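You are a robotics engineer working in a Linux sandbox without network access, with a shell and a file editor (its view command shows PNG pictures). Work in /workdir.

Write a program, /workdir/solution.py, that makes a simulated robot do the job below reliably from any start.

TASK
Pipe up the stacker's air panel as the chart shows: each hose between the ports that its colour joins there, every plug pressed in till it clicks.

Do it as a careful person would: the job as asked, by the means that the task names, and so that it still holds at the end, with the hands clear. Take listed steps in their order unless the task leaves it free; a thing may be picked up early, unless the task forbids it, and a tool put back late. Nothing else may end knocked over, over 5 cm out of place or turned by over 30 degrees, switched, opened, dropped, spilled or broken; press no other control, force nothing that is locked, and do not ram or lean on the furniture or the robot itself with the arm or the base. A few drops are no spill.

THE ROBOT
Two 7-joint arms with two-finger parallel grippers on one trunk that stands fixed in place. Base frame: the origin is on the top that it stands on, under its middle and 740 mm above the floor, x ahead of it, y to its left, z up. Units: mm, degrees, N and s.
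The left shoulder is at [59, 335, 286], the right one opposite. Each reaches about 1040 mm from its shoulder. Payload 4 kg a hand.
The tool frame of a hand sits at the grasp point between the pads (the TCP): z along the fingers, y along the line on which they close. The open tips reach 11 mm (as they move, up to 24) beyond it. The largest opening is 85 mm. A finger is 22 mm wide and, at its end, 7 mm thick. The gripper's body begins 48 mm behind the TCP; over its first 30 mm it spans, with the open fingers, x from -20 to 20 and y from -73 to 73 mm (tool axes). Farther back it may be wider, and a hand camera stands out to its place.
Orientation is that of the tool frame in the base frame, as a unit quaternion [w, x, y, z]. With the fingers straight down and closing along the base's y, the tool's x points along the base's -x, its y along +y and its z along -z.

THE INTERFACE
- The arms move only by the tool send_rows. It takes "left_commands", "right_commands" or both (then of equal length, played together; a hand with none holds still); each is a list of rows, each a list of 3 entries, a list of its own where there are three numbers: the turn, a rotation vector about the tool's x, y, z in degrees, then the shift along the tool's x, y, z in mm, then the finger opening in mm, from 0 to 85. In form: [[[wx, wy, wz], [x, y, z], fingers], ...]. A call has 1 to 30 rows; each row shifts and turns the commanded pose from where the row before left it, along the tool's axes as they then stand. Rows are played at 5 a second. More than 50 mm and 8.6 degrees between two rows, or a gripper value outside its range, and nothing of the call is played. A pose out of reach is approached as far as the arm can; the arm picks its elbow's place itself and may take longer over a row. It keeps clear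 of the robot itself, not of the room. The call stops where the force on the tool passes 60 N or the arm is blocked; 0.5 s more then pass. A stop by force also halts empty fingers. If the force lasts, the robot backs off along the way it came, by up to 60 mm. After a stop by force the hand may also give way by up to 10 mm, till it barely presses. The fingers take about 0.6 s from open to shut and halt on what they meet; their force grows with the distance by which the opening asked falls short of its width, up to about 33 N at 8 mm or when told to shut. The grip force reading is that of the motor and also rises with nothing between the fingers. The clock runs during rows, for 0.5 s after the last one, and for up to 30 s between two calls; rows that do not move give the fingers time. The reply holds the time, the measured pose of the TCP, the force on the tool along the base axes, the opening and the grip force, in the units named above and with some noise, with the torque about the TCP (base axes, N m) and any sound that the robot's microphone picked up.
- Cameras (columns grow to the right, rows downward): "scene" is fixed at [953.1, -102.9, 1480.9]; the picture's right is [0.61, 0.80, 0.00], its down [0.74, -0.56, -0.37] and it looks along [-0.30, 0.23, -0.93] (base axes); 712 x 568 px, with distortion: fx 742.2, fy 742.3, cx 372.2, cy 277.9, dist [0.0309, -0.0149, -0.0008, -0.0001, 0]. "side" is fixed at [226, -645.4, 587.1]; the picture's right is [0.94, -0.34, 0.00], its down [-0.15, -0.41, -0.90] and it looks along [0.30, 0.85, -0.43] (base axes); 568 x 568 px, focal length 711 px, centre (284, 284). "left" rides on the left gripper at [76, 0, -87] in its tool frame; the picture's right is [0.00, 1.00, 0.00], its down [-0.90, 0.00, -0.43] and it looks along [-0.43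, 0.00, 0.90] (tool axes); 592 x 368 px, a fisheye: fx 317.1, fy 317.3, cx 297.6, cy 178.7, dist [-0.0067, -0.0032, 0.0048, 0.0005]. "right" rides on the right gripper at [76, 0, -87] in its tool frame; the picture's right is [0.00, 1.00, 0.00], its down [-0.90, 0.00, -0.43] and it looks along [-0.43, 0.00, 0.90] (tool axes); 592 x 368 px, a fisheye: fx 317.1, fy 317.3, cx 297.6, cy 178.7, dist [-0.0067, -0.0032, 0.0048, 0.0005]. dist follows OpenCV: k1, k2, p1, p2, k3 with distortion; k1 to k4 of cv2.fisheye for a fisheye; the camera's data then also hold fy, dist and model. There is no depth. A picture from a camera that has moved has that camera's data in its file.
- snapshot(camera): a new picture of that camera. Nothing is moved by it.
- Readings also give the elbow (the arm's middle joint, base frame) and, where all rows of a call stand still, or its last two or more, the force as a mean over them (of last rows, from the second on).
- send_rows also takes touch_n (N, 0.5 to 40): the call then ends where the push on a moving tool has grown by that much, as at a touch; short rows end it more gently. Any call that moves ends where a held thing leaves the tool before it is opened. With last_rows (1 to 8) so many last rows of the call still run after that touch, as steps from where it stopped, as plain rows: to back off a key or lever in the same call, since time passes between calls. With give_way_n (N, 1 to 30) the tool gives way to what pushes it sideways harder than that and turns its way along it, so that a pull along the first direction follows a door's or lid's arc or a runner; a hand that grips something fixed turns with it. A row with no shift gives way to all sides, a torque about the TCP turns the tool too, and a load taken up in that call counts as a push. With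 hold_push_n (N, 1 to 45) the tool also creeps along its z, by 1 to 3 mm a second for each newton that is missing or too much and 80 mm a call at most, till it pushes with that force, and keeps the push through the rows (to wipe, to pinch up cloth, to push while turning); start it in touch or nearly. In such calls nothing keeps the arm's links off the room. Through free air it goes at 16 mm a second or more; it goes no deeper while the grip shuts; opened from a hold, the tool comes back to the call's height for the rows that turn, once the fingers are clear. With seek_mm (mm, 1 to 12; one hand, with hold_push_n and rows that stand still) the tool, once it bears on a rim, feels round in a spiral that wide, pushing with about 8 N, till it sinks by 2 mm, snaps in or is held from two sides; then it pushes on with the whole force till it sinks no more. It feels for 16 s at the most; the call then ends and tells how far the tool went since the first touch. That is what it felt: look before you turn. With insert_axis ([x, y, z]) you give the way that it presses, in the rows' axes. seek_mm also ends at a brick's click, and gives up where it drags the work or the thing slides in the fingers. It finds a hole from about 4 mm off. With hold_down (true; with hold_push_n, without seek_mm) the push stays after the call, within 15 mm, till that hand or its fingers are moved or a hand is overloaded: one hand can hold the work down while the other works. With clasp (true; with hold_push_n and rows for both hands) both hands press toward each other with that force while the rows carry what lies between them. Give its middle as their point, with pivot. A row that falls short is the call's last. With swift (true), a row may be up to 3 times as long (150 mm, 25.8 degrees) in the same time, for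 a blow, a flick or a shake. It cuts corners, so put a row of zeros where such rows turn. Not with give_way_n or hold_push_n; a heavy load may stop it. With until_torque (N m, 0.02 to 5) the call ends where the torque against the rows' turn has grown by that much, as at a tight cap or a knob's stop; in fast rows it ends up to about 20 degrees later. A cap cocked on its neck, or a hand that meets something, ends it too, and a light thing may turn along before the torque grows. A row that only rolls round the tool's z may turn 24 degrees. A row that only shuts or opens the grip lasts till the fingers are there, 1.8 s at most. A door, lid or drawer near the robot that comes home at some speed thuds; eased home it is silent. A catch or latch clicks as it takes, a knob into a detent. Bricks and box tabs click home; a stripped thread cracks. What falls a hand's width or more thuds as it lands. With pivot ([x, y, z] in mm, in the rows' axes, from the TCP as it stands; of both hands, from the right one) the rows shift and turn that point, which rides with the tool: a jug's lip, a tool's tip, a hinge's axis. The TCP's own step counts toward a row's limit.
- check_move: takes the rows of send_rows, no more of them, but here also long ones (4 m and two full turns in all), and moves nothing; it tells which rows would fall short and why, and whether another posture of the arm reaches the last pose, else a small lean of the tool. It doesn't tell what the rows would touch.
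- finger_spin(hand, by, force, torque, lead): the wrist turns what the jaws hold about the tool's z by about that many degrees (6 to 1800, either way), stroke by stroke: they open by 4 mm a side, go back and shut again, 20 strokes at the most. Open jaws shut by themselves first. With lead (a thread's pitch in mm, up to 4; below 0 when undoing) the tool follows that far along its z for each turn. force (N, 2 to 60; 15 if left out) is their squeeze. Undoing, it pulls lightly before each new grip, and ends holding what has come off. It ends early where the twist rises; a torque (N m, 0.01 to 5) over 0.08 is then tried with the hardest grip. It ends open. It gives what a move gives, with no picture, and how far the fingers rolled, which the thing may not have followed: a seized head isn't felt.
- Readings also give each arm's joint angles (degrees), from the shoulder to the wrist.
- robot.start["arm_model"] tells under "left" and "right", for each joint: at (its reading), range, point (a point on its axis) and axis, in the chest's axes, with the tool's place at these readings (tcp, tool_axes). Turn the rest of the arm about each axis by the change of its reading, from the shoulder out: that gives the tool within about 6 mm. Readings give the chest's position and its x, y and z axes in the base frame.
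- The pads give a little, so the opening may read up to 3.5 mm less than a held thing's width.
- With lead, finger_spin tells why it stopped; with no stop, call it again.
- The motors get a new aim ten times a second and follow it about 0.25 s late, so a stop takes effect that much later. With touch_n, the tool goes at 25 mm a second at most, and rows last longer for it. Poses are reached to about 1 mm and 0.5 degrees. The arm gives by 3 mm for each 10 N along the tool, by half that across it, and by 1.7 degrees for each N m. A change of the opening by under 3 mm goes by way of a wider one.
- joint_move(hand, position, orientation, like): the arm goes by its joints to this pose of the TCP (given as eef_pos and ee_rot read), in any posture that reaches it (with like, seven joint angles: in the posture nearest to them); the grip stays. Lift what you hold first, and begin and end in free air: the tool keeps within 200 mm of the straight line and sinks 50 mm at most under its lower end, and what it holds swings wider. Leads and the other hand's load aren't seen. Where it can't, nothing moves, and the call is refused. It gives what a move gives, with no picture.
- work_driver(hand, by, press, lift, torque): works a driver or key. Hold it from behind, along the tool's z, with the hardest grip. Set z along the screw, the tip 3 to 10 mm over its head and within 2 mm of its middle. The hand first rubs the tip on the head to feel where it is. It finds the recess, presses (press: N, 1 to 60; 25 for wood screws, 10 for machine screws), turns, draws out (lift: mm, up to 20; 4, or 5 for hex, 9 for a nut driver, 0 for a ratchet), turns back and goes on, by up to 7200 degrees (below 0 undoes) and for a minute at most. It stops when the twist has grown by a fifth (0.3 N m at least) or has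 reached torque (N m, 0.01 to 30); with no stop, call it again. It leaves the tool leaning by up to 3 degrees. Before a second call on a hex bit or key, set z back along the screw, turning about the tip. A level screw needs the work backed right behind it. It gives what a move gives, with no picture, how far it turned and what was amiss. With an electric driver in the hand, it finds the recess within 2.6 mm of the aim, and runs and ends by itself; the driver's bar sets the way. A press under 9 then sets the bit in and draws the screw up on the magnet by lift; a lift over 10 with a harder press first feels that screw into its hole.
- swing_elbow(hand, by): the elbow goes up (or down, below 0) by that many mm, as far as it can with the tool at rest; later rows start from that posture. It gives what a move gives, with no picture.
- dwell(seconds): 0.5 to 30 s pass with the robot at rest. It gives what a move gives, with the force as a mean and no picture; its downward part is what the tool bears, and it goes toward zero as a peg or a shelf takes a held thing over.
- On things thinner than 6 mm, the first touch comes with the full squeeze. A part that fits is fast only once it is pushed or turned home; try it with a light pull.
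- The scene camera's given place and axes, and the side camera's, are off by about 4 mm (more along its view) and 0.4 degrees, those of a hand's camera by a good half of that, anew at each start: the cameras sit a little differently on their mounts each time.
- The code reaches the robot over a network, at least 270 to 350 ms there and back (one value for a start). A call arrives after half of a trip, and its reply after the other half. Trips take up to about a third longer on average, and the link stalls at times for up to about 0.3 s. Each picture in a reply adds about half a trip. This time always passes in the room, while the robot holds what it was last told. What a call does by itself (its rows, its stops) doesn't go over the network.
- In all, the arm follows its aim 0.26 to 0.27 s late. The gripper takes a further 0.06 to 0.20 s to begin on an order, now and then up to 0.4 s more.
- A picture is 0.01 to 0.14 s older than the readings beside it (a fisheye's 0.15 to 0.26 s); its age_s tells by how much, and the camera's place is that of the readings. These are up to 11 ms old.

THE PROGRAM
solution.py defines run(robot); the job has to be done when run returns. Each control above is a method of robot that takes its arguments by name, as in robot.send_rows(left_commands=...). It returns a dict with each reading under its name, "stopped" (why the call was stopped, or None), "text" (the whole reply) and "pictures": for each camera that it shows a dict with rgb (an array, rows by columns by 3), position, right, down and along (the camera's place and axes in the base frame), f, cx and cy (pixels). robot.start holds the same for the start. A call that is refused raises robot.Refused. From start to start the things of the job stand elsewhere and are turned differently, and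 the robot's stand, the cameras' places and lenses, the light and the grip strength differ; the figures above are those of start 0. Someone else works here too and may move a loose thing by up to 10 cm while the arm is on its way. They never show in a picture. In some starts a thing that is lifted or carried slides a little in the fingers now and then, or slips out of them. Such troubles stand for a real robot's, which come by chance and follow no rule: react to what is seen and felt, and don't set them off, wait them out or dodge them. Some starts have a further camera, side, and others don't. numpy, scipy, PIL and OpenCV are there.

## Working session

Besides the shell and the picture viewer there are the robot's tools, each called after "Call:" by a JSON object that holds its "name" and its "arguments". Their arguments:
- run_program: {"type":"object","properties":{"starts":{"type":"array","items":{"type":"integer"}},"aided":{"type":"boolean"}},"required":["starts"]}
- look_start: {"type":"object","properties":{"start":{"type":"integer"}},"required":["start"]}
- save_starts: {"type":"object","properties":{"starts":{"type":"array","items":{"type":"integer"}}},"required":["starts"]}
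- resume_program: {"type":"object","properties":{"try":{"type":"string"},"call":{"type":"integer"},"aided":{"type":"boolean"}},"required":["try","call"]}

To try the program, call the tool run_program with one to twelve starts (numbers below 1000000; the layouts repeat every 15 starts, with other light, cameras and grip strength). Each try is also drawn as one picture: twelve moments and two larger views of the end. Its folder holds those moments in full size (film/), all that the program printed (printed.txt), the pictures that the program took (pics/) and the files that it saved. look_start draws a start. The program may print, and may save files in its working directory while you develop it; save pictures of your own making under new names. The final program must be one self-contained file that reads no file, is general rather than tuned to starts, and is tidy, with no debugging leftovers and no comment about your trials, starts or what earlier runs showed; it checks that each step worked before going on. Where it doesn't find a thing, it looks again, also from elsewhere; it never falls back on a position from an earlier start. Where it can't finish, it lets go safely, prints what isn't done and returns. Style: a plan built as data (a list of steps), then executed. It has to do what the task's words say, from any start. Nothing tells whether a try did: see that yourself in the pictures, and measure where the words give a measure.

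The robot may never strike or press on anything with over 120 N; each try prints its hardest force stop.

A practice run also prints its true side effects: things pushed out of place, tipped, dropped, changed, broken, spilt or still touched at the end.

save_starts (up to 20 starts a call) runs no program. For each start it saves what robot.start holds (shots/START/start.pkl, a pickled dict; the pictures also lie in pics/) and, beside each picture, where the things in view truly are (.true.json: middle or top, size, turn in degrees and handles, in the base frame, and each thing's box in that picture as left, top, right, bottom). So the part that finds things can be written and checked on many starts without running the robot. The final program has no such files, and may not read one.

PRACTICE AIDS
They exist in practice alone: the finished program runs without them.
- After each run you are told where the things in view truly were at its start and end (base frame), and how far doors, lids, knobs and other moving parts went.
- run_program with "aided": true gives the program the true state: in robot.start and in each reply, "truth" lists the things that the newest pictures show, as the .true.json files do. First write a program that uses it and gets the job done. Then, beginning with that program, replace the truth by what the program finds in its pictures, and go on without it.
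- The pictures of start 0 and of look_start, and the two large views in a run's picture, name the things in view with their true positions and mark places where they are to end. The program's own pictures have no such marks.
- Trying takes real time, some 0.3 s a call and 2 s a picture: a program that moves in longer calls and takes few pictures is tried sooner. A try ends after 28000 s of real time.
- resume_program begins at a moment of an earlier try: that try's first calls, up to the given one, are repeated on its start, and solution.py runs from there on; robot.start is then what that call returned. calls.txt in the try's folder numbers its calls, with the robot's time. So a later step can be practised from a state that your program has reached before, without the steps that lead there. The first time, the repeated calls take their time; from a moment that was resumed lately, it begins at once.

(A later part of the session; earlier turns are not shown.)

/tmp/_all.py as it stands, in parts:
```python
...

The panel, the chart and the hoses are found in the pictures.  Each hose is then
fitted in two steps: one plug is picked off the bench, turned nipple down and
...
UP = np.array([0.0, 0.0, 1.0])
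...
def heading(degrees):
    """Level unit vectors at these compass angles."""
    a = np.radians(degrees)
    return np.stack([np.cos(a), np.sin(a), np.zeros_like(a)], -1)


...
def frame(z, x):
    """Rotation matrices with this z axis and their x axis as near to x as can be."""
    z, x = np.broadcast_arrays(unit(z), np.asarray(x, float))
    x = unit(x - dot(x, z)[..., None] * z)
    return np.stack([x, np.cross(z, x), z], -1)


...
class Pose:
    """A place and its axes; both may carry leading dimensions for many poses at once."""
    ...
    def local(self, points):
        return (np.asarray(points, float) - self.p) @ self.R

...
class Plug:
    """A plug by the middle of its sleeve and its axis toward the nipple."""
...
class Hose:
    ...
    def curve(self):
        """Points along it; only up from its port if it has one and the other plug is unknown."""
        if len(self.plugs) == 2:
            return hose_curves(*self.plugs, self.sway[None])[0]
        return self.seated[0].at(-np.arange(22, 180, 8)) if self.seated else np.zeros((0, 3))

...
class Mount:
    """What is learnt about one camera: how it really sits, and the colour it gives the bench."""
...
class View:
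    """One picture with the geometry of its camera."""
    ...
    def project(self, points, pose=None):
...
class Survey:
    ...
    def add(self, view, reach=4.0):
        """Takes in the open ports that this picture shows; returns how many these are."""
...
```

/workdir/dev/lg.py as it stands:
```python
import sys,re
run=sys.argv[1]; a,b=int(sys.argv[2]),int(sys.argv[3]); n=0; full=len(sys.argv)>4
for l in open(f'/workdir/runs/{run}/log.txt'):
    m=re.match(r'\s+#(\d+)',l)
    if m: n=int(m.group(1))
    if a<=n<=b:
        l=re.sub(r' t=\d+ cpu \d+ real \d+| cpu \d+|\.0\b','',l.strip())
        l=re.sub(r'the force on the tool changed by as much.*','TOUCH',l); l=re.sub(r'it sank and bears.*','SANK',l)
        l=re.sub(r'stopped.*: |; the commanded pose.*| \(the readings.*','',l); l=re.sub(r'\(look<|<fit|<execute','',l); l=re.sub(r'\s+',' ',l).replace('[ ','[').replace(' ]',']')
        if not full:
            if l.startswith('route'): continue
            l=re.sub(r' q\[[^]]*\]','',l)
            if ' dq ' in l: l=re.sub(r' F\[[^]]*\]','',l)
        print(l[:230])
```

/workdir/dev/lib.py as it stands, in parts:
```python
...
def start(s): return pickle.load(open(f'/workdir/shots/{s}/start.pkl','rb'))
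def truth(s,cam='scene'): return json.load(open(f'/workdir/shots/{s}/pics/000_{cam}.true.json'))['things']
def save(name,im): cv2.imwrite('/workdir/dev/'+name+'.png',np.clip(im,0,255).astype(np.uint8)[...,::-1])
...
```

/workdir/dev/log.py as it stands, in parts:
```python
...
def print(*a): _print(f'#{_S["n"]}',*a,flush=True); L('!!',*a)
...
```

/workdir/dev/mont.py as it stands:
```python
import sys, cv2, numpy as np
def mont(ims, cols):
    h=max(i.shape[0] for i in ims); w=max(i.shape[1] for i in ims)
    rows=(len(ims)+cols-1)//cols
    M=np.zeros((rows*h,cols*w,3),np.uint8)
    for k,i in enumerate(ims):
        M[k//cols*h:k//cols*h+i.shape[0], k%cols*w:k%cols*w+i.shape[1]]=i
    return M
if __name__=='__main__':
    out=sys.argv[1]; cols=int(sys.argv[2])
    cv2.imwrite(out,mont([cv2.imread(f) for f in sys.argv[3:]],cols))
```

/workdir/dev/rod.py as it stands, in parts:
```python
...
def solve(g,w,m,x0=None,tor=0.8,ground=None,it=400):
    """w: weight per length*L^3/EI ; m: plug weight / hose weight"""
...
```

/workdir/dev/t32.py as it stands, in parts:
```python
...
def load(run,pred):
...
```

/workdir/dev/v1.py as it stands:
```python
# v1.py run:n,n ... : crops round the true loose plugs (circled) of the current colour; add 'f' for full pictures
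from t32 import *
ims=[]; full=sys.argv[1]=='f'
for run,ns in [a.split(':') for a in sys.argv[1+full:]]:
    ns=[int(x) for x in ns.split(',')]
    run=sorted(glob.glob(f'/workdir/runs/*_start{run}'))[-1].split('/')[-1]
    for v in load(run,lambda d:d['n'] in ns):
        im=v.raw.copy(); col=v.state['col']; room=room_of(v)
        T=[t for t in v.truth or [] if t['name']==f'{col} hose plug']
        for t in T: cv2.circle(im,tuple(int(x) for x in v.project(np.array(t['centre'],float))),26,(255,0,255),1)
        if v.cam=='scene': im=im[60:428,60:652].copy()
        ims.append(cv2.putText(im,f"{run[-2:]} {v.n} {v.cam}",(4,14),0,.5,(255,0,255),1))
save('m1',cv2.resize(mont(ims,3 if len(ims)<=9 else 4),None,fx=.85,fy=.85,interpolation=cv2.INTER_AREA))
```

```bash
cd /workdir/dev; export OMP_NUM_THREADS=1 OPENBLAS_NUM_THREADS=1; cat > h5.py <<'EOF'
from lib import *
import rod
np.set_printoptions(precision=0)
for run in sorted(glob.glob('/workdir/runs/015_*')):
    with open(run+'/log.pkl','rb') as f:
        seen=set()
        while True:
            try: d=pickle.load(f)
            except EOFError: break
            s=d['state']
            if not s or s['grip'] or not s['col'] or not d['truth']: continue
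            col=s['col']; ps=[Plug(col,*p) for p in s['hoses'][col]]
            if len(ps)==2 and ps[0].port and not ps[1].port and ps[1].match>0.7 and col not in seen:
                H=[t for t in d['truth'] if t['name']==col+' air hose']
                if not H: continue
                seen.add(col); H=H[0]
                F=Pose(ps[0].middle,frame(UP,(ps[1].middle-ps[0].middle)*[1,1,0]))
                C=F.local(Hose(col,ps).curve()); co=F.local(np.array(H['corners'],float))
                print(run[-2:],d['n'],col[:3],'loose',F.local(ps[1].middle),'ax',F.R.T@ps[1].axis*100,'| true centre',F.local(np.array(H['centre'],float)),'top',round(H['top_z']-ps[0].middle[2]),'out',round(co[:,0].max()),'| model',C.mean(0),'top',round(C[:,2].max()+3),'out',round(C[:,0].max()))
x=None
for gr in (120,90,60,35+8,25+8):
    x,P=rod.solve(np.array([0,0,1.]),12.69,1.32,x,ground=gr); print(gr,P[::2,1],-P[::2,2],P[-1])
x,P=rod.solve(np.array([0,0,1.]),12.69,1.32); print(P[::2,1],-P[::2,2],P[-1])
x,P=rod.solve(np.array([-1,0,0.]),12.69,1.32); print(-P[::2,2],P[::2,0],P[::2,1],P[-1])
EOF
python h5.py
```

```text
60 64 bla loose [ 83.  -0. -35.] ax [  4. -12. -99.] | true centre [59.  2. 92.] top 176 out 102 | model [ 39.   8. 120.] top 186 out 82
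60 153 red loose [ 79.  -0. -46.] ax [  -9.   -1. -100.] | true centre [63. -3. 84.] top 166 out 109 | model [ 46.   1. 113.] top 178 out 84
60 204 yel loose [ 67.  -0. -33.] ax [  3.  18. -98.] | true centre [59.  6. 90.] top 174 out 103 | model [ 31. -13. 122.] top 189 out 66
60 265 gre loose [ 77.  -0. -28.] ax [   1.    1. -100.] | true centre [52. -3. 97.] top 178 out 94 | model [ 38.  -1. 125.] top 191 out 77
60 318 blu loose [ 79.  -0. -49.] ax [  -6.    6. -100.] | true centre [65.  1. 83.] top 164 out 113 | model [ 43.  -4. 112.] top 178 out 81
61 57 bla loose [ 76.   0. -34.] ax [ -7. -11. -99.] | true centre [60. -6. 91.] top 176 out 104 | model [ 43.   7. 120.] top 185 out 79
61 106 red loose [ 69.  -0. -37.] ax [ -1.  12. -99.] | true centre [57.  4. 90.] top 170 out 105 | model [ 35.  -8. 120.] top 186 out 70
61 176 gre loose [ 74.  -0. -26.] ax [   2.    0. -100.] | true centre [51. -6. 97.] top 178 out 94 | model [ 36.  -0. 126.] top 192 out 74
61 220 yel loose [ 68.  -0. -37.] ax [  -6.    7. -100.] | true centre [57.  2. 90.] top 174 out 103 | model [ 38.  -5. 120.] top 186 out 71
61 264 blu loose [ 76.  -0. -49.] ax [-12.   8. -99.] | true centre [69.  4. 82.] top 164 out 118 | model [ 46.  -6. 110.] top 176 out 84
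62 41 gre loose [ 73.  -0. -38.] ax [  -7.   -7. -100.] | true centre [57.  3. 90.] top 170 out 104 | model [ 41.   5. 118.] top 184 out 77
62 229 blu loose [ 77.  -0. -51.] ax [ -6.  16. -99.] | true centre [66. -7. 82.] top 162 out 113 | model [ 43. -11. 110.] top 176 out 80
62 359 bla loose [ 80.  -0. -36.] ax [  -7.   -2. -100.] | true centre [58.  2. 92.] top 174 out 101 | model [ 45.   1. 118.] top 183 out 83
62 410 red loose [ 76.   0. -36.] ax [  -2.   -5. -100.] | true centre [57. -1. 90.] top 174 out 100 | model [ 39.   3. 120.] top 186 out 77
62 543 yel loose [ 22.   0. -12.] ax [ 22. -35. -91.] | true centre [ -6.  22. 101.] top 186 out 17 | model [ -5.  25. 132.] top 198 out 17
63 44 gre loose [ 79.   0. -40.] ax [  -8.   -1. -100.] | true centre [59. -1. 90.] top 170 out 105 | model [ 45.   0. 117.] top 182 out 83
63 111 yel loose [ 82.   0. -37.] ax [-12.   1. -99.] | true centre [62. -3. 92.] top 174 out 105 | model [ 49.  -1. 116.] top 180 out 90
63 171 blu loose [ 57.   0. -39.] ax [ -5.  15. -99.] | true centre [49.  7. 89.] top 174 out 89 | model [ 32. -11. 120.] top 186 out 60
63 231 bla loose [ 70.  -0. -28.] ax [  -2.    6. -100.] | true centre [53.  1. 97.] top 182 out 93 | model [ 37.  -4. 125.] top 191 out 71
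63 287 red loose [ 67.  -0. -38.] ax [  -7.   -5. -100.] | true centre [56. -2. 90.] top 172 out 99 | model [ 39.   3. 119.] top 185 out 71
64 106 bla loose [ 84.  -0. -38.] ax [-16.  13. -98.] | true centre [61.  1. 92.] top 174 out 104 | model [ 53.  -8. 114.] top 177 out 94
64 222 red loose [ 74.   0. -38.] ax [  -4.    5. -100.] | true centre [57. -5. 90.] top 170 out 105 | model [ 39.  -3. 119.] top 185 out 75
64 300 yel loose [ 82.  -0. -42.] ax [-22. -19. -96.] | true centre [62.  3. 90.] top 174 out 105 | model [ 56.  12. 109.] top 172 out 98
64 346 gre loose [ 72.  -0. -27.] ax [   0.   -3. -100.] | true centre [50. -2. 97.] top 178 out 93 | model [ 36.   2. 126.] top 192 out 72
64 399 blu loose [ 77.   0. -39.] ax [  -6.    4. -100.] | true centre [58. -6. 92.] top 176 out 101 | model [ 42.  -2. 118.] top 183 out 79
65 134 red loose [ 80.   0. -45.] ax [ -6. -17. -98.] | true centre [64.  8. 85.] top 166 out 109 | model [ 44.  11. 113.] top 178 out 82
65 154 bla loose [ 78.   0. -34.] ax [  -4.   -4. -100.] | true centre [62. -2. 92.] top 176 out 106 | model [ 42.   3. 121.] top 186 out 79
65 207 yel loose [ 72.  -0. -37.] ax [-14.  10. -99.] | true centre [59.  1. 90.] top 172 out 104 | model [ 45.  -7. 117.] top 182 out 81
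65 266 gre loose [ 77.   0. -28.] ax [ 10.  16. -98.] | true centre [52.  2. 97.] top 178 out 96 | model [ 32. -11. 125.] top 191 out 75
65 366 blu loose [ 76.  -0. -27.] ax [  -1.    5. -100.] | true centre [53.  3. 97.] top 182 out 93 | model [ 39.  -4. 125.] top 190 out 77
67 70 bla loose [ 71.  -0. -37.] ax [ -8.  -8. -99.] | true centre [55.  4. 91.] top 176 out 100 | model [ 41.   6. 119.] top 185 out 75
67 148 red loose [ 88.   0. -37.] ax [ -9.   3. -99.] | true centre [84.  9. 23.] top 59 out 147 | model [ 51.  -2. 116.] top 180 out 93
67 250 yel loose [ 76.   0. -38.] ax [ -7.   8. -99.] | true centre [60. -1. 90.] top 174 out 103 | model [ 43.  -6. 117.] top 183 out 80
67 365 blu loose [ 82.   0. -50.] ax [  -6.   -1. -100.] | true centre [67.  5. 83.] top 164 out 114 | model [ 45.   0. 111.] top 176 out 85
68 57 bla loose [ 68.  -0. -35.] ax [  -4.   -6. -100.] | true centre [53. -1. 92.] top 176 out 98 | model [ 37.   4. 121.] top 188 out 69
68 108 red loose [ 83.  -0. -38.] ax [  -5.    4. -100.] | true centre [60.  4. 90.] top 170 out 108 | model [ 45.  -2. 117.] top 182 out 86
68 212 yel loose [ 93.   0. -37.] ax [ 16. -25. -96.] | true centre [62. 44. 70.] top 132 out 90 | model [ 36.  17. 117.] top 182 out 90
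68 292 gre loose [ 72.  -0. -27.] ax [ -9.  -5. -99.] | true centre [54. -3. 96.] top 178 out 98 | model [ 43.   3. 124.] top 189 out 78
68 344 blu loose [ 73.   0. -39.] ax [-10.   4. -99.] | true centre [57. -5. 92.] top 176 out 100 | model [ 43.  -3. 117.] top 182 out 78
70 54 bla loose [ 67.  -0. -28.] ax [  -5.    4. -100.] | true centre [51. -2. 97.] top 182 out 93 | model [ 37.  -3. 125.] top 191 out 70
70 140 red loose [ 89.   0. -53.] ax [ 46. -59. -66.] | true centre [56. 57. 46.] top 100 out 93 | model [12. 41. 90.] top 154 out 79
70 350 yel loose [ 82.   0. -40.] ax [ 39. -42. -82.] | true centre [60. 12. 76.] top 152 out 116 | model [ 14.  30. 110.] top 174 out 73
70 589 blu loose [ 72.  -0. -38.] ax [  -6.    6. -100.] | true centre [60.  4. 88.] top 170 out 106 | model [ 40.  -4. 118.] top 184 out 75
71 127 bla loose [ 84.   0. -37.] ax [  -0.   -3. -100.] | true centre [60.  2. 92.] top 176 out 102 | model [ 42.   2. 119.] top 184 out 84
71 288 yel loose [ 68.  -0. -38.] ax [  -9.    4. -100.] | true centre [56.  1. 90.] top 174 out 101 | model [ 40.  -2. 119.] top 184 out 73
71 346 gre loose [ 65.  -0. -28.] ax [ -9.  -8. -99.] | true centre [51.  5. 96.] top 178 out 95 | model [ 39.   6. 124.] top 190 out 70
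71 474 blu loose [ 78.  -0. -52.] ax [-11.  -0. -99.] | true centre [64. -2. 83.] top 164 out 111 | model [ 46.   0. 109.] top 175 out 84
72 51 bla loose [ 78.  -0. -35.] ax [  -9.   -3. -100.] | true centre [61. -4. 91.] top 176 out 106 | model [ 45.   2. 119.] top 184 out 82
72 281 yel loose [ 66.   0. -38.] ax [-10.  15. -98.] | true centre [57. -3. 90.] top 174 out 101 | model [ 40. -10. 118.] top 183 out 72
72 409 blu loose [ 69.   0. -37.] ax [  -5.    4. -100.] | true centre [55.  4. 92.] top 176 out 99 | model [ 38.  -3. 120.] top 186 out 71
72 700 gre loose [ 84.   0. -27.] ax [-56.  62. -56.] | true centre [70.  2. 93.] top 170 out 117 | model [ 78. -40.  88.] top 143 out 133
72 768 red loose [ 74.  -0. -46.] ax [-16. -10. -98.] | true centre [65.  7. 84.] top 164 out 113 | model [ 48.   7. 111.] top 176 out 85
74 50 gre loose [ 78.   0. -37.] ax [-28.   5. -96.] | true centre [ 74. -21.  82.] top 154 out 126 | model [ 57.  -4. 112.] top 175 out 100
74 141 yel loose [ 88.   0. -36.] ax [ -10.    1. -100.] | true centre [67. -8. 91.] top 172 out 112 | model [ 50.  -1. 117.] top 181 out 93
74 254 bla loose [ 78.   0. -28.] ax [  2.  13. -99.] | true centre [53. -5. 97.] top 182 out 91 | model [ 37.  -9. 124.] top 190 out 78
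74 299 red loose [ 66.   0. -38.] ax [-11.  -7. -99.] | true centre [57. -2. 90.] top 172 out 101 | model [ 41.   5. 118.] top 184 out 73
120 [  0.  12.  41.  77. 114. 147. 142. 121. 106.  95.  87.] [ 22.  58.  81.  93. 101.  86.  50.  19. -16. -52. -89.] [  0.  82. 111.]
90 [  0.  10.  34.  66. 101. 135. 134. 114.  99.  88.  78.] [ 22.  58.  87. 107. 123. 114.  78.  46.  11. -25. -62.] [ 0. 73. 83.]
60 [  0.   7.  25.  51.  80. 115. 119. 101.  86.  75.  65.] [ 22.  59.  92. 120. 145. 143. 108.  75.  39.   3. -33.] [ 0. 59. 55.]
43 [  0.   5.  20.  40.  64.  99. 106.  89.  76.  65.  54.] [ 22.  60.  95. 127. 156. 160. 125.  91.  55.  19. -17.] [ 0. 48. 39.]
33 [ 0.  4. 16. 33. 53. 87. 97. 81. 68. 57. 46.] [ 22.  60.  96. 130. 162. 169. 135. 100.  65.  28.  -8.] [ 0. 40. 29.]
[  0.  12.  41.  77. 114. 147. 142. 121. 106.  95.  87.] [ 22.  58.  81.  93. 101.  86.  50.  19. -16. -52. -89.] [  0.  82. 111.]
[ 22.  58.  90. 118. 149. 175. 163. 137. 119. 105.  94.] [   0.  -10.  -31.  -55.  -75. -100. -130. -156. -188. -223. -260.] [  0.  -0.  -3.  -9. -20. -15.   3.  12.  18.  23.  26.] [-281.   28.  -88.]
```

```bash
cd /workdir/dev; export OMP_NUM_THREADS=1 OPENBLAS_NUM_THREADS=1; cat > v4.py <<'EOF'
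from lib import *
ims=[]
for s in range(15):
    st=start(s); v=View(st['pictures']['scene'],Mount([6]*3+[.5]*3)); T=truth(s)
    H=[t for t in T if 'hose' in t['name']]; c=np.mean([t['centre'] for t in H],0)
    # rectified top view
    from itertools import product
    P=[t for t in T if 'panel' in t['name']]
    yaw=90 if s in (2,3,9,13,14) else 45
    u,w=np.meshgrid(np.arange(-480,480,2.),np.arange(220,-220,-2.))
    pts=c*[1,1,0]+u[...,None]*heading(yaw)+w[...,None]*heading(yaw+90)+5*UP
    px=v.project(pts).astype(np.float32)
    im=cv2.remap(st['pictures']['scene']['rgb'],px[...,0],px[...,1],cv2.INTER_CUBIC)
    ims.append(cv2.putText(im,str(s),(4,14),0,.5,(255,0,255),1))
save('m1',mont(ims,3))
EOF
python v4.py
```

```text
(no output)
```

View /workdir/dev/m1.png

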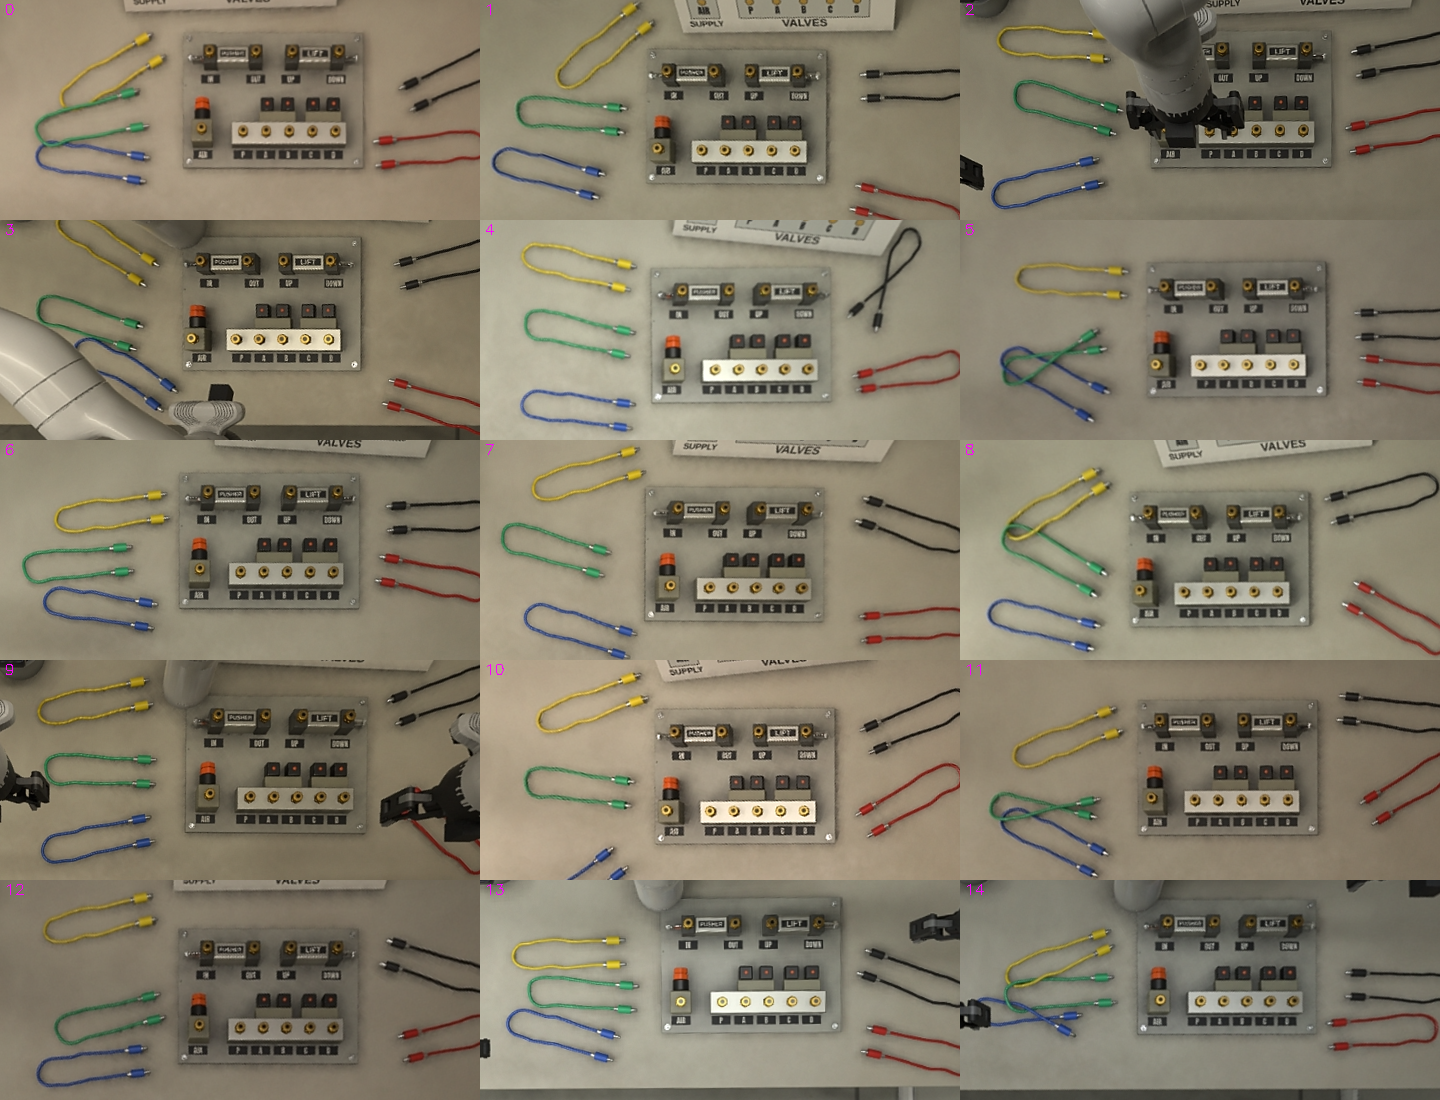

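```bash
cd /workdir/dev; export OMP_NUM_THREADS=1 OPENBLAS_NUM_THREADS=1; cat > v5.py <<'EOF'
from lib import *
ims=[]
for s in (5,8,11,14,0,3):
    st=start(s); v=View(st['pictures']['scene'],Mount([6]*3+[.5]*3)); T=truth(s)
    H=[t for t in T if t['name'] in('green air hose',)]; c=np.mean([t['centre'] for t in H],0)
    yaw=90 if s in (2,3,9,13,14) else 45
    u,w=np.meshgrid(np.arange(-120,160,.55),np.arange(140,-140,-.55))
    pts=c*[1,1,0]+u[...,None]*heading(yaw)+w[...,None]*heading(yaw+90)+5*UP
    px=v.project(pts).astype(np.float32)
    im=cv2.remap(st['pictures']['scene']['rgb'],px[...,0],px[...,1],cv2.INTER_CUBIC)
    ims.append(cv2.putText(im,str(s),(4,14),0,.5,(255,0,255),1))
save('m1',mont(ims,3))
EOF
python v5.py; python ops.py 015_start74 015_start65 015_start68 015_start60 015_start63 015_start64
```

```text
===== 015_start74
survey [289.5 540.4 0. ] 90.41249857653077 [-0.5 -
order [('green', 2), ('yellow', 2), ('blue', 2), ('black', 2), ('red', 2)] {}

#15 fir green c8 t55   -> OUT from -15 bend -102 turn(OUT 10,b-132,fin1) turn(OUT 10,b-133,fin1) turn(OUT 10,b-133,fin1) S
#48 sec green c3 t55 [-110, 86, 34] f-44 -> A from -0 S
#68 fir yellow c30 t55   -> B from -30 bend -102 !!#70 the yellow plug isn't where it was firNone
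#70 sta yellowR c26 t-30 [-241, 94, 8]   !!#77 the right arm can't get there firNone
#81 sta yellow c17 t-60 [-242, 93, 8]  
#99 fir yellow c20 t45   -> B from -15 bend -102 turn(B -20,b-102,fin8) turn(B -20,b-102,fin8) turn(B -65,b-57,fin8) turn(B -65,b-59,fin8) S
#141 sec yellow c22 t45 [-50, -73, 26] f-15 -> IN from -105 S !!#204 no loose blue plug can be made out firNone
#207 sta black c4 t-15 [234, 63, 8]  
#218 fir black c8 t55   -> D from -75 bend 102 turn(D -40,b99,fin1) turn(D -40,b99,fin1) S
#251 sec black c3 t55 [128, 68, 33] f-45 -> UP from 15 S
#271 fir red c19 t35   -> DOWN from 30 bend -102 turn(DOWN 30,b-102,fin3) turn(DOWN 30,b-99,fin3) S
#297 sec red c10 t55 [113, 86, 33] f-30 -> C from -90 S !!#360 no loose blue plug can be made out !!#407 no loose blue plug can be made out !!#455 no loose blue plug can be made out !!#458 fit the blue hose
===== 015_start65
survey [658.1 318.2 0. ] 44.86621635355687 [ 1.7 -
order [('black', 1), ('red', 2), ('black', 2), ('yellow', 2), ('green', 2), ('blue', 2)] {'black': ('D', 'red')}
survey [658.2 318.5 0. ] 44.88241924311428 [-3. -0
 firNone
#19 sta black c19 t-30 [232, 58, 8]  
#33 fir black c18 t35   -> D from 135 bend -102 turn(D 135,b-102,fin7) turn(D 135,b-103,fin7) S firNone
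#63 sta red c39 t-45 [236, -34, 8]   firNone
#83 sta red c27 t-15 [-132, -74, 8]  
#101 fir red c14 t55   -> DOWN from -120 bend -102 turn(DOWN -120,b-108,fin7) turn(DOWN -120,b-109,fin7) S
#130 sec red c10 t55 [47, 214, 26] f30 -> C from 150 S
#149 sec black c18 t55 [153, 45, 28] f60 -> UP from 105 S
#171 fir yellowR c10 t55   -> IN from -150 bend 102 turn(IN -150,b101,fin2) turn(IN -150,b101,fin2) S
#207 sec yellow c2 t55 [-108, 98, 36] f-150 -> B from -150 S
#229 fir green c20 t55   -> A from -120 bend -102 !!#233 the fingers met something on their way to the
#238 fir green c23 t35   -> A from -135 bend -102 turn(A -150,b103,fin35) turn(A -150,b102,fin35) turn(A -150,b103,fin35) S
#266 sec green c47 t75 [6, -56, 34] f-135 -> OUT from 90 S firNone
#291 sta blue c16 t-15 [-281, 4, 8]   !!#295 the fingers met something on their way to the
#298 fir blue c15 t45   -> AIR from -150 bend 102 !!#302 the fingers met something on their way to the
#307 fir blue c17 t35   -> AIR from -150 bend 102
#307 sta blue c8 t15 [-305, 14, 8]  
#320 fir blue c8 t55   -> P from 150 bend 102 turn(P 175,b-70,fin2) turn(P -165,b-91,fin2) turn(P -160,b-98,fin4) turn(P -170,b-86,fin2) turn(P -170,b-87,fin4) S
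#366 sec blue c4 t55 [-107, 74, 36] f-165 -> AIR from -120 S !!#386 !! All hoses are in.
===== 015_start68
survey [657.9 320.4 0. ] 44.95200762440643 [-1.6 -
order [('black', 1), ('red', 2), ('black', 2), ('yellow', 2), ('green', 2), ('blue', 2)] {'black': ('D', 'red')}
 firNone
#13 sta black c17 t-15 [217, 152, 8]  
#25 fir black c14 t45   -> D from 120 bend -102 turn(D 125,b-109,fin6) turn(D 125,b-113,fin6) turn(D 125,b-106,fin6) S firNone
#59 sta red c34 t-30 [261, 15, 8]  
#71 fir red c18 t45   -> DOWN from -165 bend 102 turn(DOWN -160,b87,fin4) turn(DOWN -155,b82,fin4) turn(DOWN -150,b77,fin4) turn(DOWN -150,b85,fin6) S
#108 sec red c12 t65 [129, 74, 34] f165 -> C from 165 S
#131 sec black c12 t55 [154, 22, 27] f75 -> UP from 165 S
#151 fir yellow c8 t55   -> IN from -150 bend 102 turn(IN -150,b102,fin2) !!#167 the other end of the yellow hose doesn't hang
#178 fir yellow c10 t55   -> B from 135 bend 102 turn(B 135,b102,fin5) turn(IN 70,b-127,fin3) POP#194 turn(IN 70,b-140,fin8) S
#209 sec yellow c2 t55 [-123, 62, 34] f-166 -> B from -135 S firNone
#237 sta green c20 t-45 [-264, 126, 8]  
#248 fir green c33 t55   -> OUT from 120 bend 102 !!#257 no free way for the left arm
#267 fir green c15 t55   -> A from -120 bend -102 turn(A -120,b-103,fin6) turn(A -120,b-103,fin6) S
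#292 sec green c14 t65 [-98, 49, 35] f180 -> OUT from 90 S
#319 fir blue c8 t55   -> P from 150 bend 102 turn(P 150,b104,fin2) turn(P 150,b106,fin2) S
#344 sec blue c3 t55 [-108, -68, 26] f-150 -> AIR from 165 S
#370 sec black c25 t75 [108, 74, 34] f1 -> UP from 90 S !!#396 the fingers met something on their way to the !!#418 !! All hoses are in.
===== 015_start60
survey [622.6 355.1 0. ] 45.026065108135725 [-0.8 
order [('black', 2), ('red', 2), ('yellow', 2), ('green', 2), ('blue', 2)] {}
 firNone
#13 sta black c18 t-30 [265, 65, 8]  
#29 fir black c12 t45   -> D from 150 bend -102 turn(D 155,b-110,fin2) turn(D 160,b-114,fin2) turn(D 155,b-109,fin2) turn(D 155,b-115,fin2) S
#64 sec black c6 t55 [152, 54, 27] f105 -> UP from -150 S firNone
#85 sta red c30 t-30 [199, -53, 8]  
#102 fir red c37 t35   -> DOWN from 60 bend -102 turn(DOWN 60,b-102,fin16) !!#118 the other end of the red hose doesn't hang fr
#126 fir red c18 t55   -> DOWN from 75 bend -102 turn(DOWN 75,b-107,fin14) turn(DOWN 75,b-105,fin14) S
#153 sec red c38 t75 [161, 110, 27] f-105 -> C from -150 S
#177 fir yellow c9 t55   -> IN from -150 bend 102 turn(IN -150,b107,fin2) turn(IN -150,b110,fin3) S
#204 sec yellow c2 t55 [-101, 105, 34] f-105 -> B from -120 S
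#223 fir green c15 t55   -> A from -120 bend -102 turn(A -125,b-100,fin6) turn(A -130,b-95,fin6) turn(A -135,b-90,fin6) turn(A -125,b-100,fin6) turn(A -125,b-99,fin6) S
#265 sec green c14 t65 [-100, 53, 35] f180 -> OUT from 90 S
#291 fir blue c8 t55   -> AIR from -165 bend 102 turn(AIR -165,b97,fin1) turn(AIR -165,b97,fin1) S
#318 sec blue c3 t55 [-139, -72, 27] f-165 -> P from -105 S !!#340 !! All hoses are in.
===== 015_start63
survey [290.3 541.1 0. ] 90.07079749479576 [ 1.4 -
order [('green', 2), ('yellow', 2), ('blue', 2), ('black', 2), ('red', 2)] {}
survey [289.9 540.7 0. ] 89.93832942705905 [ 2.7 -

#16 fir green c8 t55   -> OUT from -15 bend -102 turn(OUT -15,b-99,fin1) turn(OUT -15,b-97,fin1) S
#44 sec green c2 t55 [-95, 78, 34] f-75 -> A from -45 S firNone
#63 sta yellowR c24 t15 [-304, 124, 8]  
#84 fir yellow c15 t55   -> B from -30 bend -102 turn(B -30,b-101,fin7) turn(B -30,b-94,fin7) S
#111 sec yellow c21 t45 [-47, -66, 26] f-15 -> IN from -90 S
#131 fir blue c9 t55   -> AIR from -150 bend 102 turn(AIR -155,b108,fin1) turn(AIR -160,b114,fin1) turn(AIR -165,b118,fin1) turn(AIR -165,b105,fin1) S
#171 sec blue c2 t55 [-137, -50, 34] f-150 -> P from -90 S firNone
#191 sta black c4 t15 [240, 159, 8]  
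#202 fir black c11 t55   -> D from -45 bend 102 turn(D -45,b98,fin1) S
#228 sec black c3 t55 [131, 57, 33] f-45 -> UP from 15 S firNone
#247 sta red c7 t-15 [218, -132, 8]  
#259 fir red c15 t55   -> DOWN from 45 bend -102 turn(DOWN 45,b-105,fin2) turn(DOWN 45,b-103,fin2) S
#285 sec red c9 t55 [131, 93, 34] f-45 -> C from -75 S !!#307 !! All hoses are in.
===== 015_start64
survey [656. 320.8 0. ] 44.91510980014087 [-0.3 1.
order [('black', 1), ('red', 2), ('black', 2), ('yellow', 2), ('green', 2), ('blue', 2)] {'black': ('D', 'red')}
survey [655.8 320.2 0. ] 44.97358845710543 [ 3.9 -
 firNone
#13 sta black c31 t-15 [200, 125, 8]   firNone
#30 sta black c21 t35 [200, 170, 8]  
#42 fir black c17 t55   -> D from 120 bend -102 turn(D 135,b92,fin14) turn(D 135,b92,fin14) !!#68 the other end of the black hose doesn't hang 
#77 fir black c11 t55   -> D from 105 bend -102 turn(D 105,b-91,fin6) turn(D 105,b-89,fin6) S firNone
#106 sta red c42 t-45 [222, -33, 8]   firNone
#125 sta red c15 t-30 [-148, -110, 8]  
#142 fir red c19 t45   -> DOWN from -120 bend -102 turn(DOWN 45,b-120,fin3) turn(DOWN -120,b-102,fin12) turn(DOWN -120,b-104,fin11) turn(DOWN 45,b-112,fin5) turn(DOWN 45,b-103,fin8) S
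#222 sec red c14 t55 [137, 90, 36] f-165 -> C from 150 S
#239 sec black c12 t55 [168, 26, 26] f90 -> UP from -165 S
#262 fir yellowR c10 t55   -> IN from -150 bend 102 turn(IN -155,b108,fin1) turn(IN -155,b107,fin2) turn(IN -155,b106,fin2) S
#300 sec yellow c2 t55 [-102, 94, 33] f-150 -> B from -150 S
#321 fir green c18 t55   -> A from -120 bend -102 turn(A -120,b-106,fin5) turn(A -120,b-105,fin4) S
#346 sec green c13 t65 [-95, 50, 35] f-180 -> OUT from 90 S
#373 fir blue c8 t55   -> P from 150 bend 102 turn(P 150,b103,fin2) turn(P 150,b100,fin1) S
#399 sec blue c3 t55 [-116, -69, 27] f-135 -> AIR from 165 S !!#420 !! All hoses are in.
```

View /workdir/dev/m1.png

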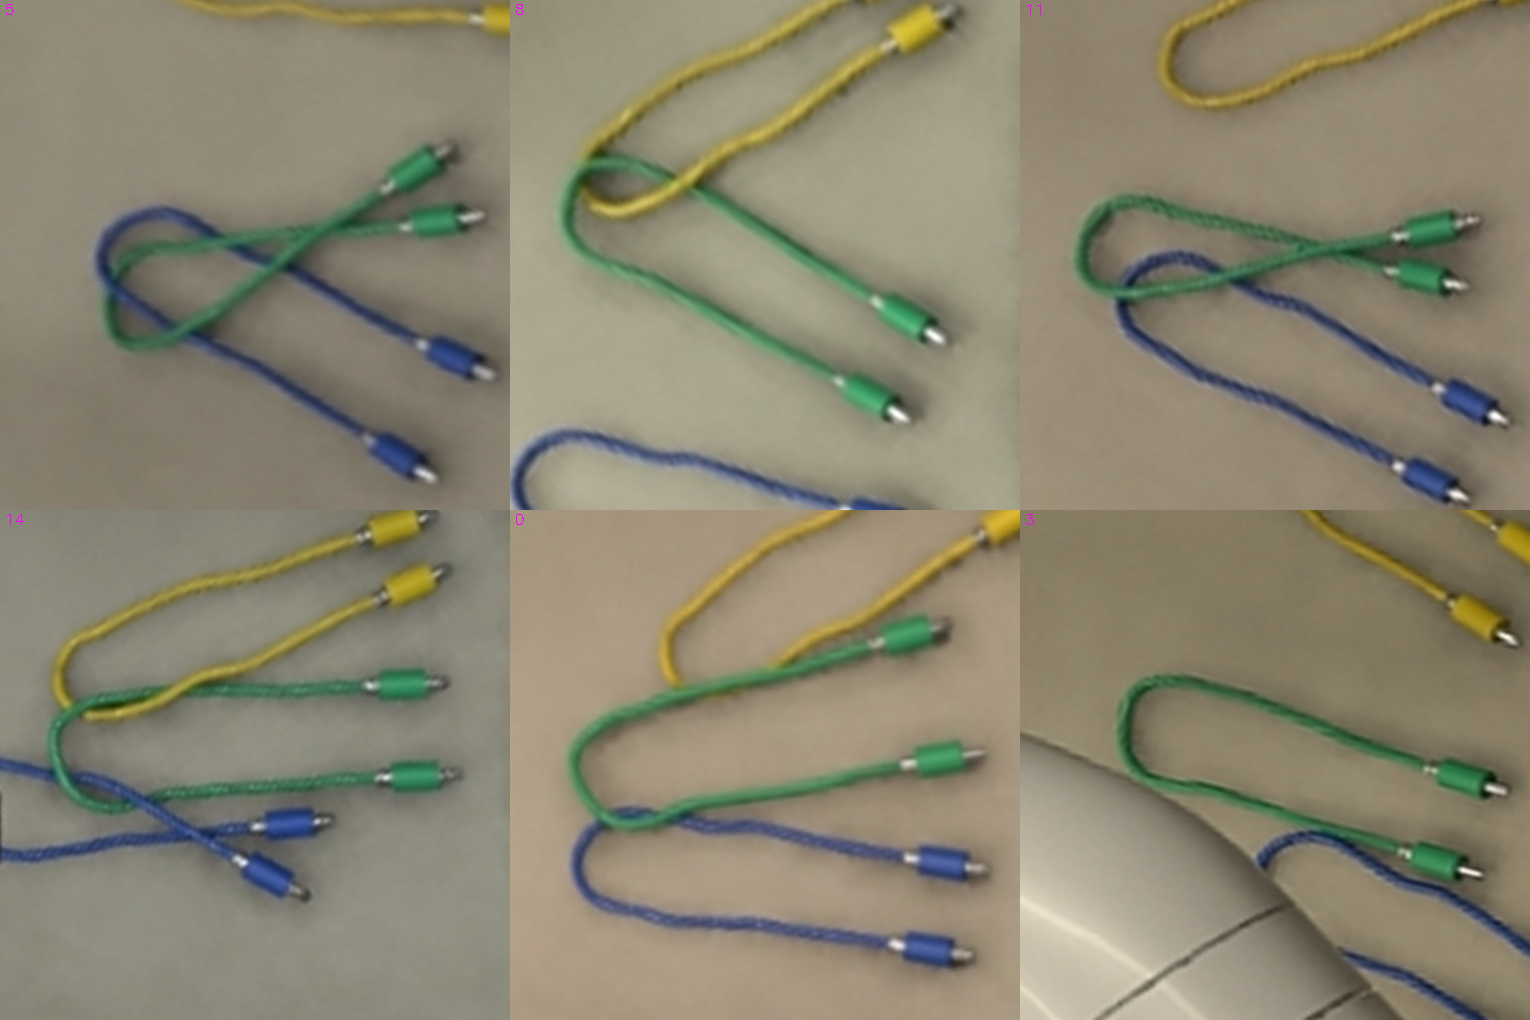

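```bash
cd /workdir/dev; export OMP_NUM_THREADS=1 OPENBLAS_NUM_THREADS=1; python lg.py 015_start71 47 63 | cut -c1-190; echo ......; python lg.py 015_start71 352 372 | cut -c1-190;  echo ......; python lg.py 015_start62 84 94 | cut -c1-200; python v1.py 71:61,369 62:91,261,268,295 64:67 72:129 60:117
```

```text
#47 l rows 4 hold_=16 seek_=5 p[668.8 400.7 77.1] F[-0.1 0.2 7.3] w16.3 [[0.4, -11.1, -12.5]] SANK
#48 l rows 4 hold_=2 p[668.9 400.8 77.] F[-0.2 -0.5 2.5] w16.3
#49 l rows 10 p[668. 411.7 100.4] F[0. -0.9 -0.6] w16.3
#50 look left <lambda><g) true [([683, 416, 83], 101, 14), ([715, 484, 24], 94, 12)]
in-hand err (n,y,a) [2.3 0.3 1.1] tilt believed 0 true 14
seat tool z [663.3 410.3 76.3]
#51 l rows 3 touch=8 p[663. 410.3 91.3] F[0.4 -0.1 -0.4] w16.3
#52 l rows 7 touch=5 p[663.4 410.1 87.2] F[-0.3 -1. 0.2] w16.3 TOUCH
miss [0.1 -0.2 7.9] 0.2deg
#53 l rows 4 hold_=16 seek_=6 p[662.6 401.7 71.7] F[-2.2 -1.2 7.1] w16.3 [[-0.4, -6.6, -6.1]] SANK
#54 l rows 4 hold_=22 p[663.9 401.6 70.] F[-4.6 -1.3 18.5] w16.3
#55 l rows 4 hold_=2 p[661.8 401. 70.2] F[1.6 0.4 3.3] w16.3
grip higher
#56 l rows 1 p[661.7 400.9 69.1] F[-0. 0.1 0.2] w22.9
#57 l rows 7 touch=8 p[667.6 412.6 82.7] F[0.4 -0.5 -0.4] w22.9
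#58 l rows 1 p[667.8 412.6 82.8] F[-0.1 0.2 -0.3] w0
#59 l rows 4 hold_=2 p[667.3 412.5 79.7] F[-0.2 0.2 -0.2] w0
#60 l rows 1 p[667.3 412.5 79.6] F[0.1 0.2 -0.] w32.1
#61 l rows 7 touch=7 p[620.2 400. 128.7] F[-0.5 0.1 -0.2] w32.1
!! fit the black hose: the black plug isn't in D
== fit black 2
#62 look left refresh<g) true [([686, 395, 44], 69, 103), ([722, 483, 8], 55, 90)]
refresh [726.7 481.8 7.8] ax[-80 61 1] m0.42 v1f err[3.5 -0.3 -0.2] tilt 89/90
#63 l dq 4 p[727.3 481. 86.6] w32.1
......
#352 l rows 1 p[656.2 314.5 52.6] F[0.1 0.1 0.1] w15.8
#353 l rows 2 p[658. 313.7 66.6] F[-0.4 0. -0.5] w15.8
miss [0.5 -1.1 -0.9] 0.4deg
#354 l rows 30 touch=9 p[622.8 396.7 268.1] F[1.3 1. -0.9] w15.8
#355 l rows 30 touch=9 p[463.3 417.7 220.1] F[-0.4 0.4 0.3] w15.8
#356 l rows 11 touch=9 p[464.8 419. 112.7] F[-0.6 -0.8 0.2] w15.8
#357 look left <lambda><g) true [([475, 408, 93], 46, 16), ([590, 323, 59], -174, 1)]
in-hand err (n,y,a) [-7.7 -0.7 0.7] tilt believed 0 true 16
seat tool z [464.7 418.2 89.]
#358 l rows 2 touch=8 p[462.8 417.5 105.1] F[-0.1 0.2 0.1] w15.8
miss [-1.9 -0.7 0.1] 0.4deg
#359 l rows 7 touch=5 p[464.8 418.2 101.1] F[-0.3 1.1 1.] w15.8 TOUCH
miss [0.1 0. 9.1] 0.4deg
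#360 l rows 4 hold_=16 seek_=5 p[470.4 413.2 84.7] F[0.4 -0.2 9.8] w15.8 [[5.8, -4.8, -15]] SANK
#361 l rows 4 hold_=22 p[470.7 413.3 83.9] F[-5.1 -1. 20.6] w15.8
#362 l rows 4 hold_=28 p[470.6 413.4 82.8] F[-3.6 -2. 26.5] w16.7
#363 l rows 4 hold_=2 p[470.6 413.3 82.7] F[4. 0.1 1.8] w16.7
grip higher
#364 l rows 1 p[468.3 412.8 82.] F[0.6 -0. 0.1] w23.8
#365 l rows 6 touch=8 p[464.5 418.4 96.3] F[0.3 0.2 0.2] w23.8
#366 l rows 1 p[464.5 418.2 96.] F[-0.2 0.1 -0.1] w0.1
#367 l rows 4 hold_=2 p[464.4 418. 92.4] F[0.1 0.3 0.1] w0.1
#368 l rows 1 p[464.3 417.9 92.4] F[-0.1 -0. -0.1] w32.1
#369 l rows 7 touch=7 p[428.7 453.2 140.9] F[-0.4 0. -0.6] w32.1
!! fit the green hose: the green plug isn't in OUT
== fit green 2
#370 look left refresh<g) true [([586, 371, 43], -163, 48), ([590, 323, 59], -174, 1)]
refresh
#371 l dq 2 p[441.4 396.9 371.6] w32.1
#372 l dq 1 p[543.4 173.4 413.7] w32.1
......
#84 r dq 0 p[212.9 218.4 69.5] w47.5
#85 look right look_at<look_anew) true [([155, 225, 8], -147, 91), ([176, 232, 9], -177, 84)]
refresh [174.5 230.8 7.6] ax[-6 100 -4] m0.71 v2f err[-1.6 0.3 -1.4] tilt 88/84 | [154.3 223.7 7.9] ax[-55 83 1] m0.65 v2f err[-1.5 -0. -0.1] tilt 90/91
first_plug yellow left cost 20.4 tilt 55 plug [-317.3 135.3 7.9] x-from -146 -> B from -30 bend -102 top 133
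#86 r dq 2 p[536.3 -112.4 230.8] w47.5
#87 r dq 2 p[449.7 -511.6 399.8] w47.5
#88 l dq 2 p[434.9 299. 376.7] w31.5
#89 l dq 1 p[195.1 161.9 63.] w31.5
#90 look left refresh<g) true [([155, 225, 8], -147, 91), ([176, 232, 9], -177, 84)]
refresh [175.8 231.1 7.6] ax[-6 100 -4] m0.73 v2f err[-0.3 0.6 -1.4] tilt 88/84 | [155.7 224.1 7.9] ax[-56 83 0] m0.71 v2f err[-0.1 0.4 -0.1] tilt 90/91
#91 l rows 6 touch=12 p[175.5 194.4 36.7] F[-0.6 -0.4 0.1] w22.9
#92 l rows 6 touch=10 p[164.3 210.3 22.9] F[0.7 0.2 2.5] w22.9
#93 l rows 1 p[163.8 210.2 26.] F[2.2 -2.6 4.6] w5.5 the force on the tool passed its limit at 60 N
txt stops so far: 1, the hardest at 60 N
!! fit the yellow hose: the fingers closed to 6 mm, not on the yellow plug
#94 l rows 1 p[163.6 210. 26.1] F[0.1 -0.5 0.6] w32.3
txt stops so far: 1, the hardest at 60 N
```

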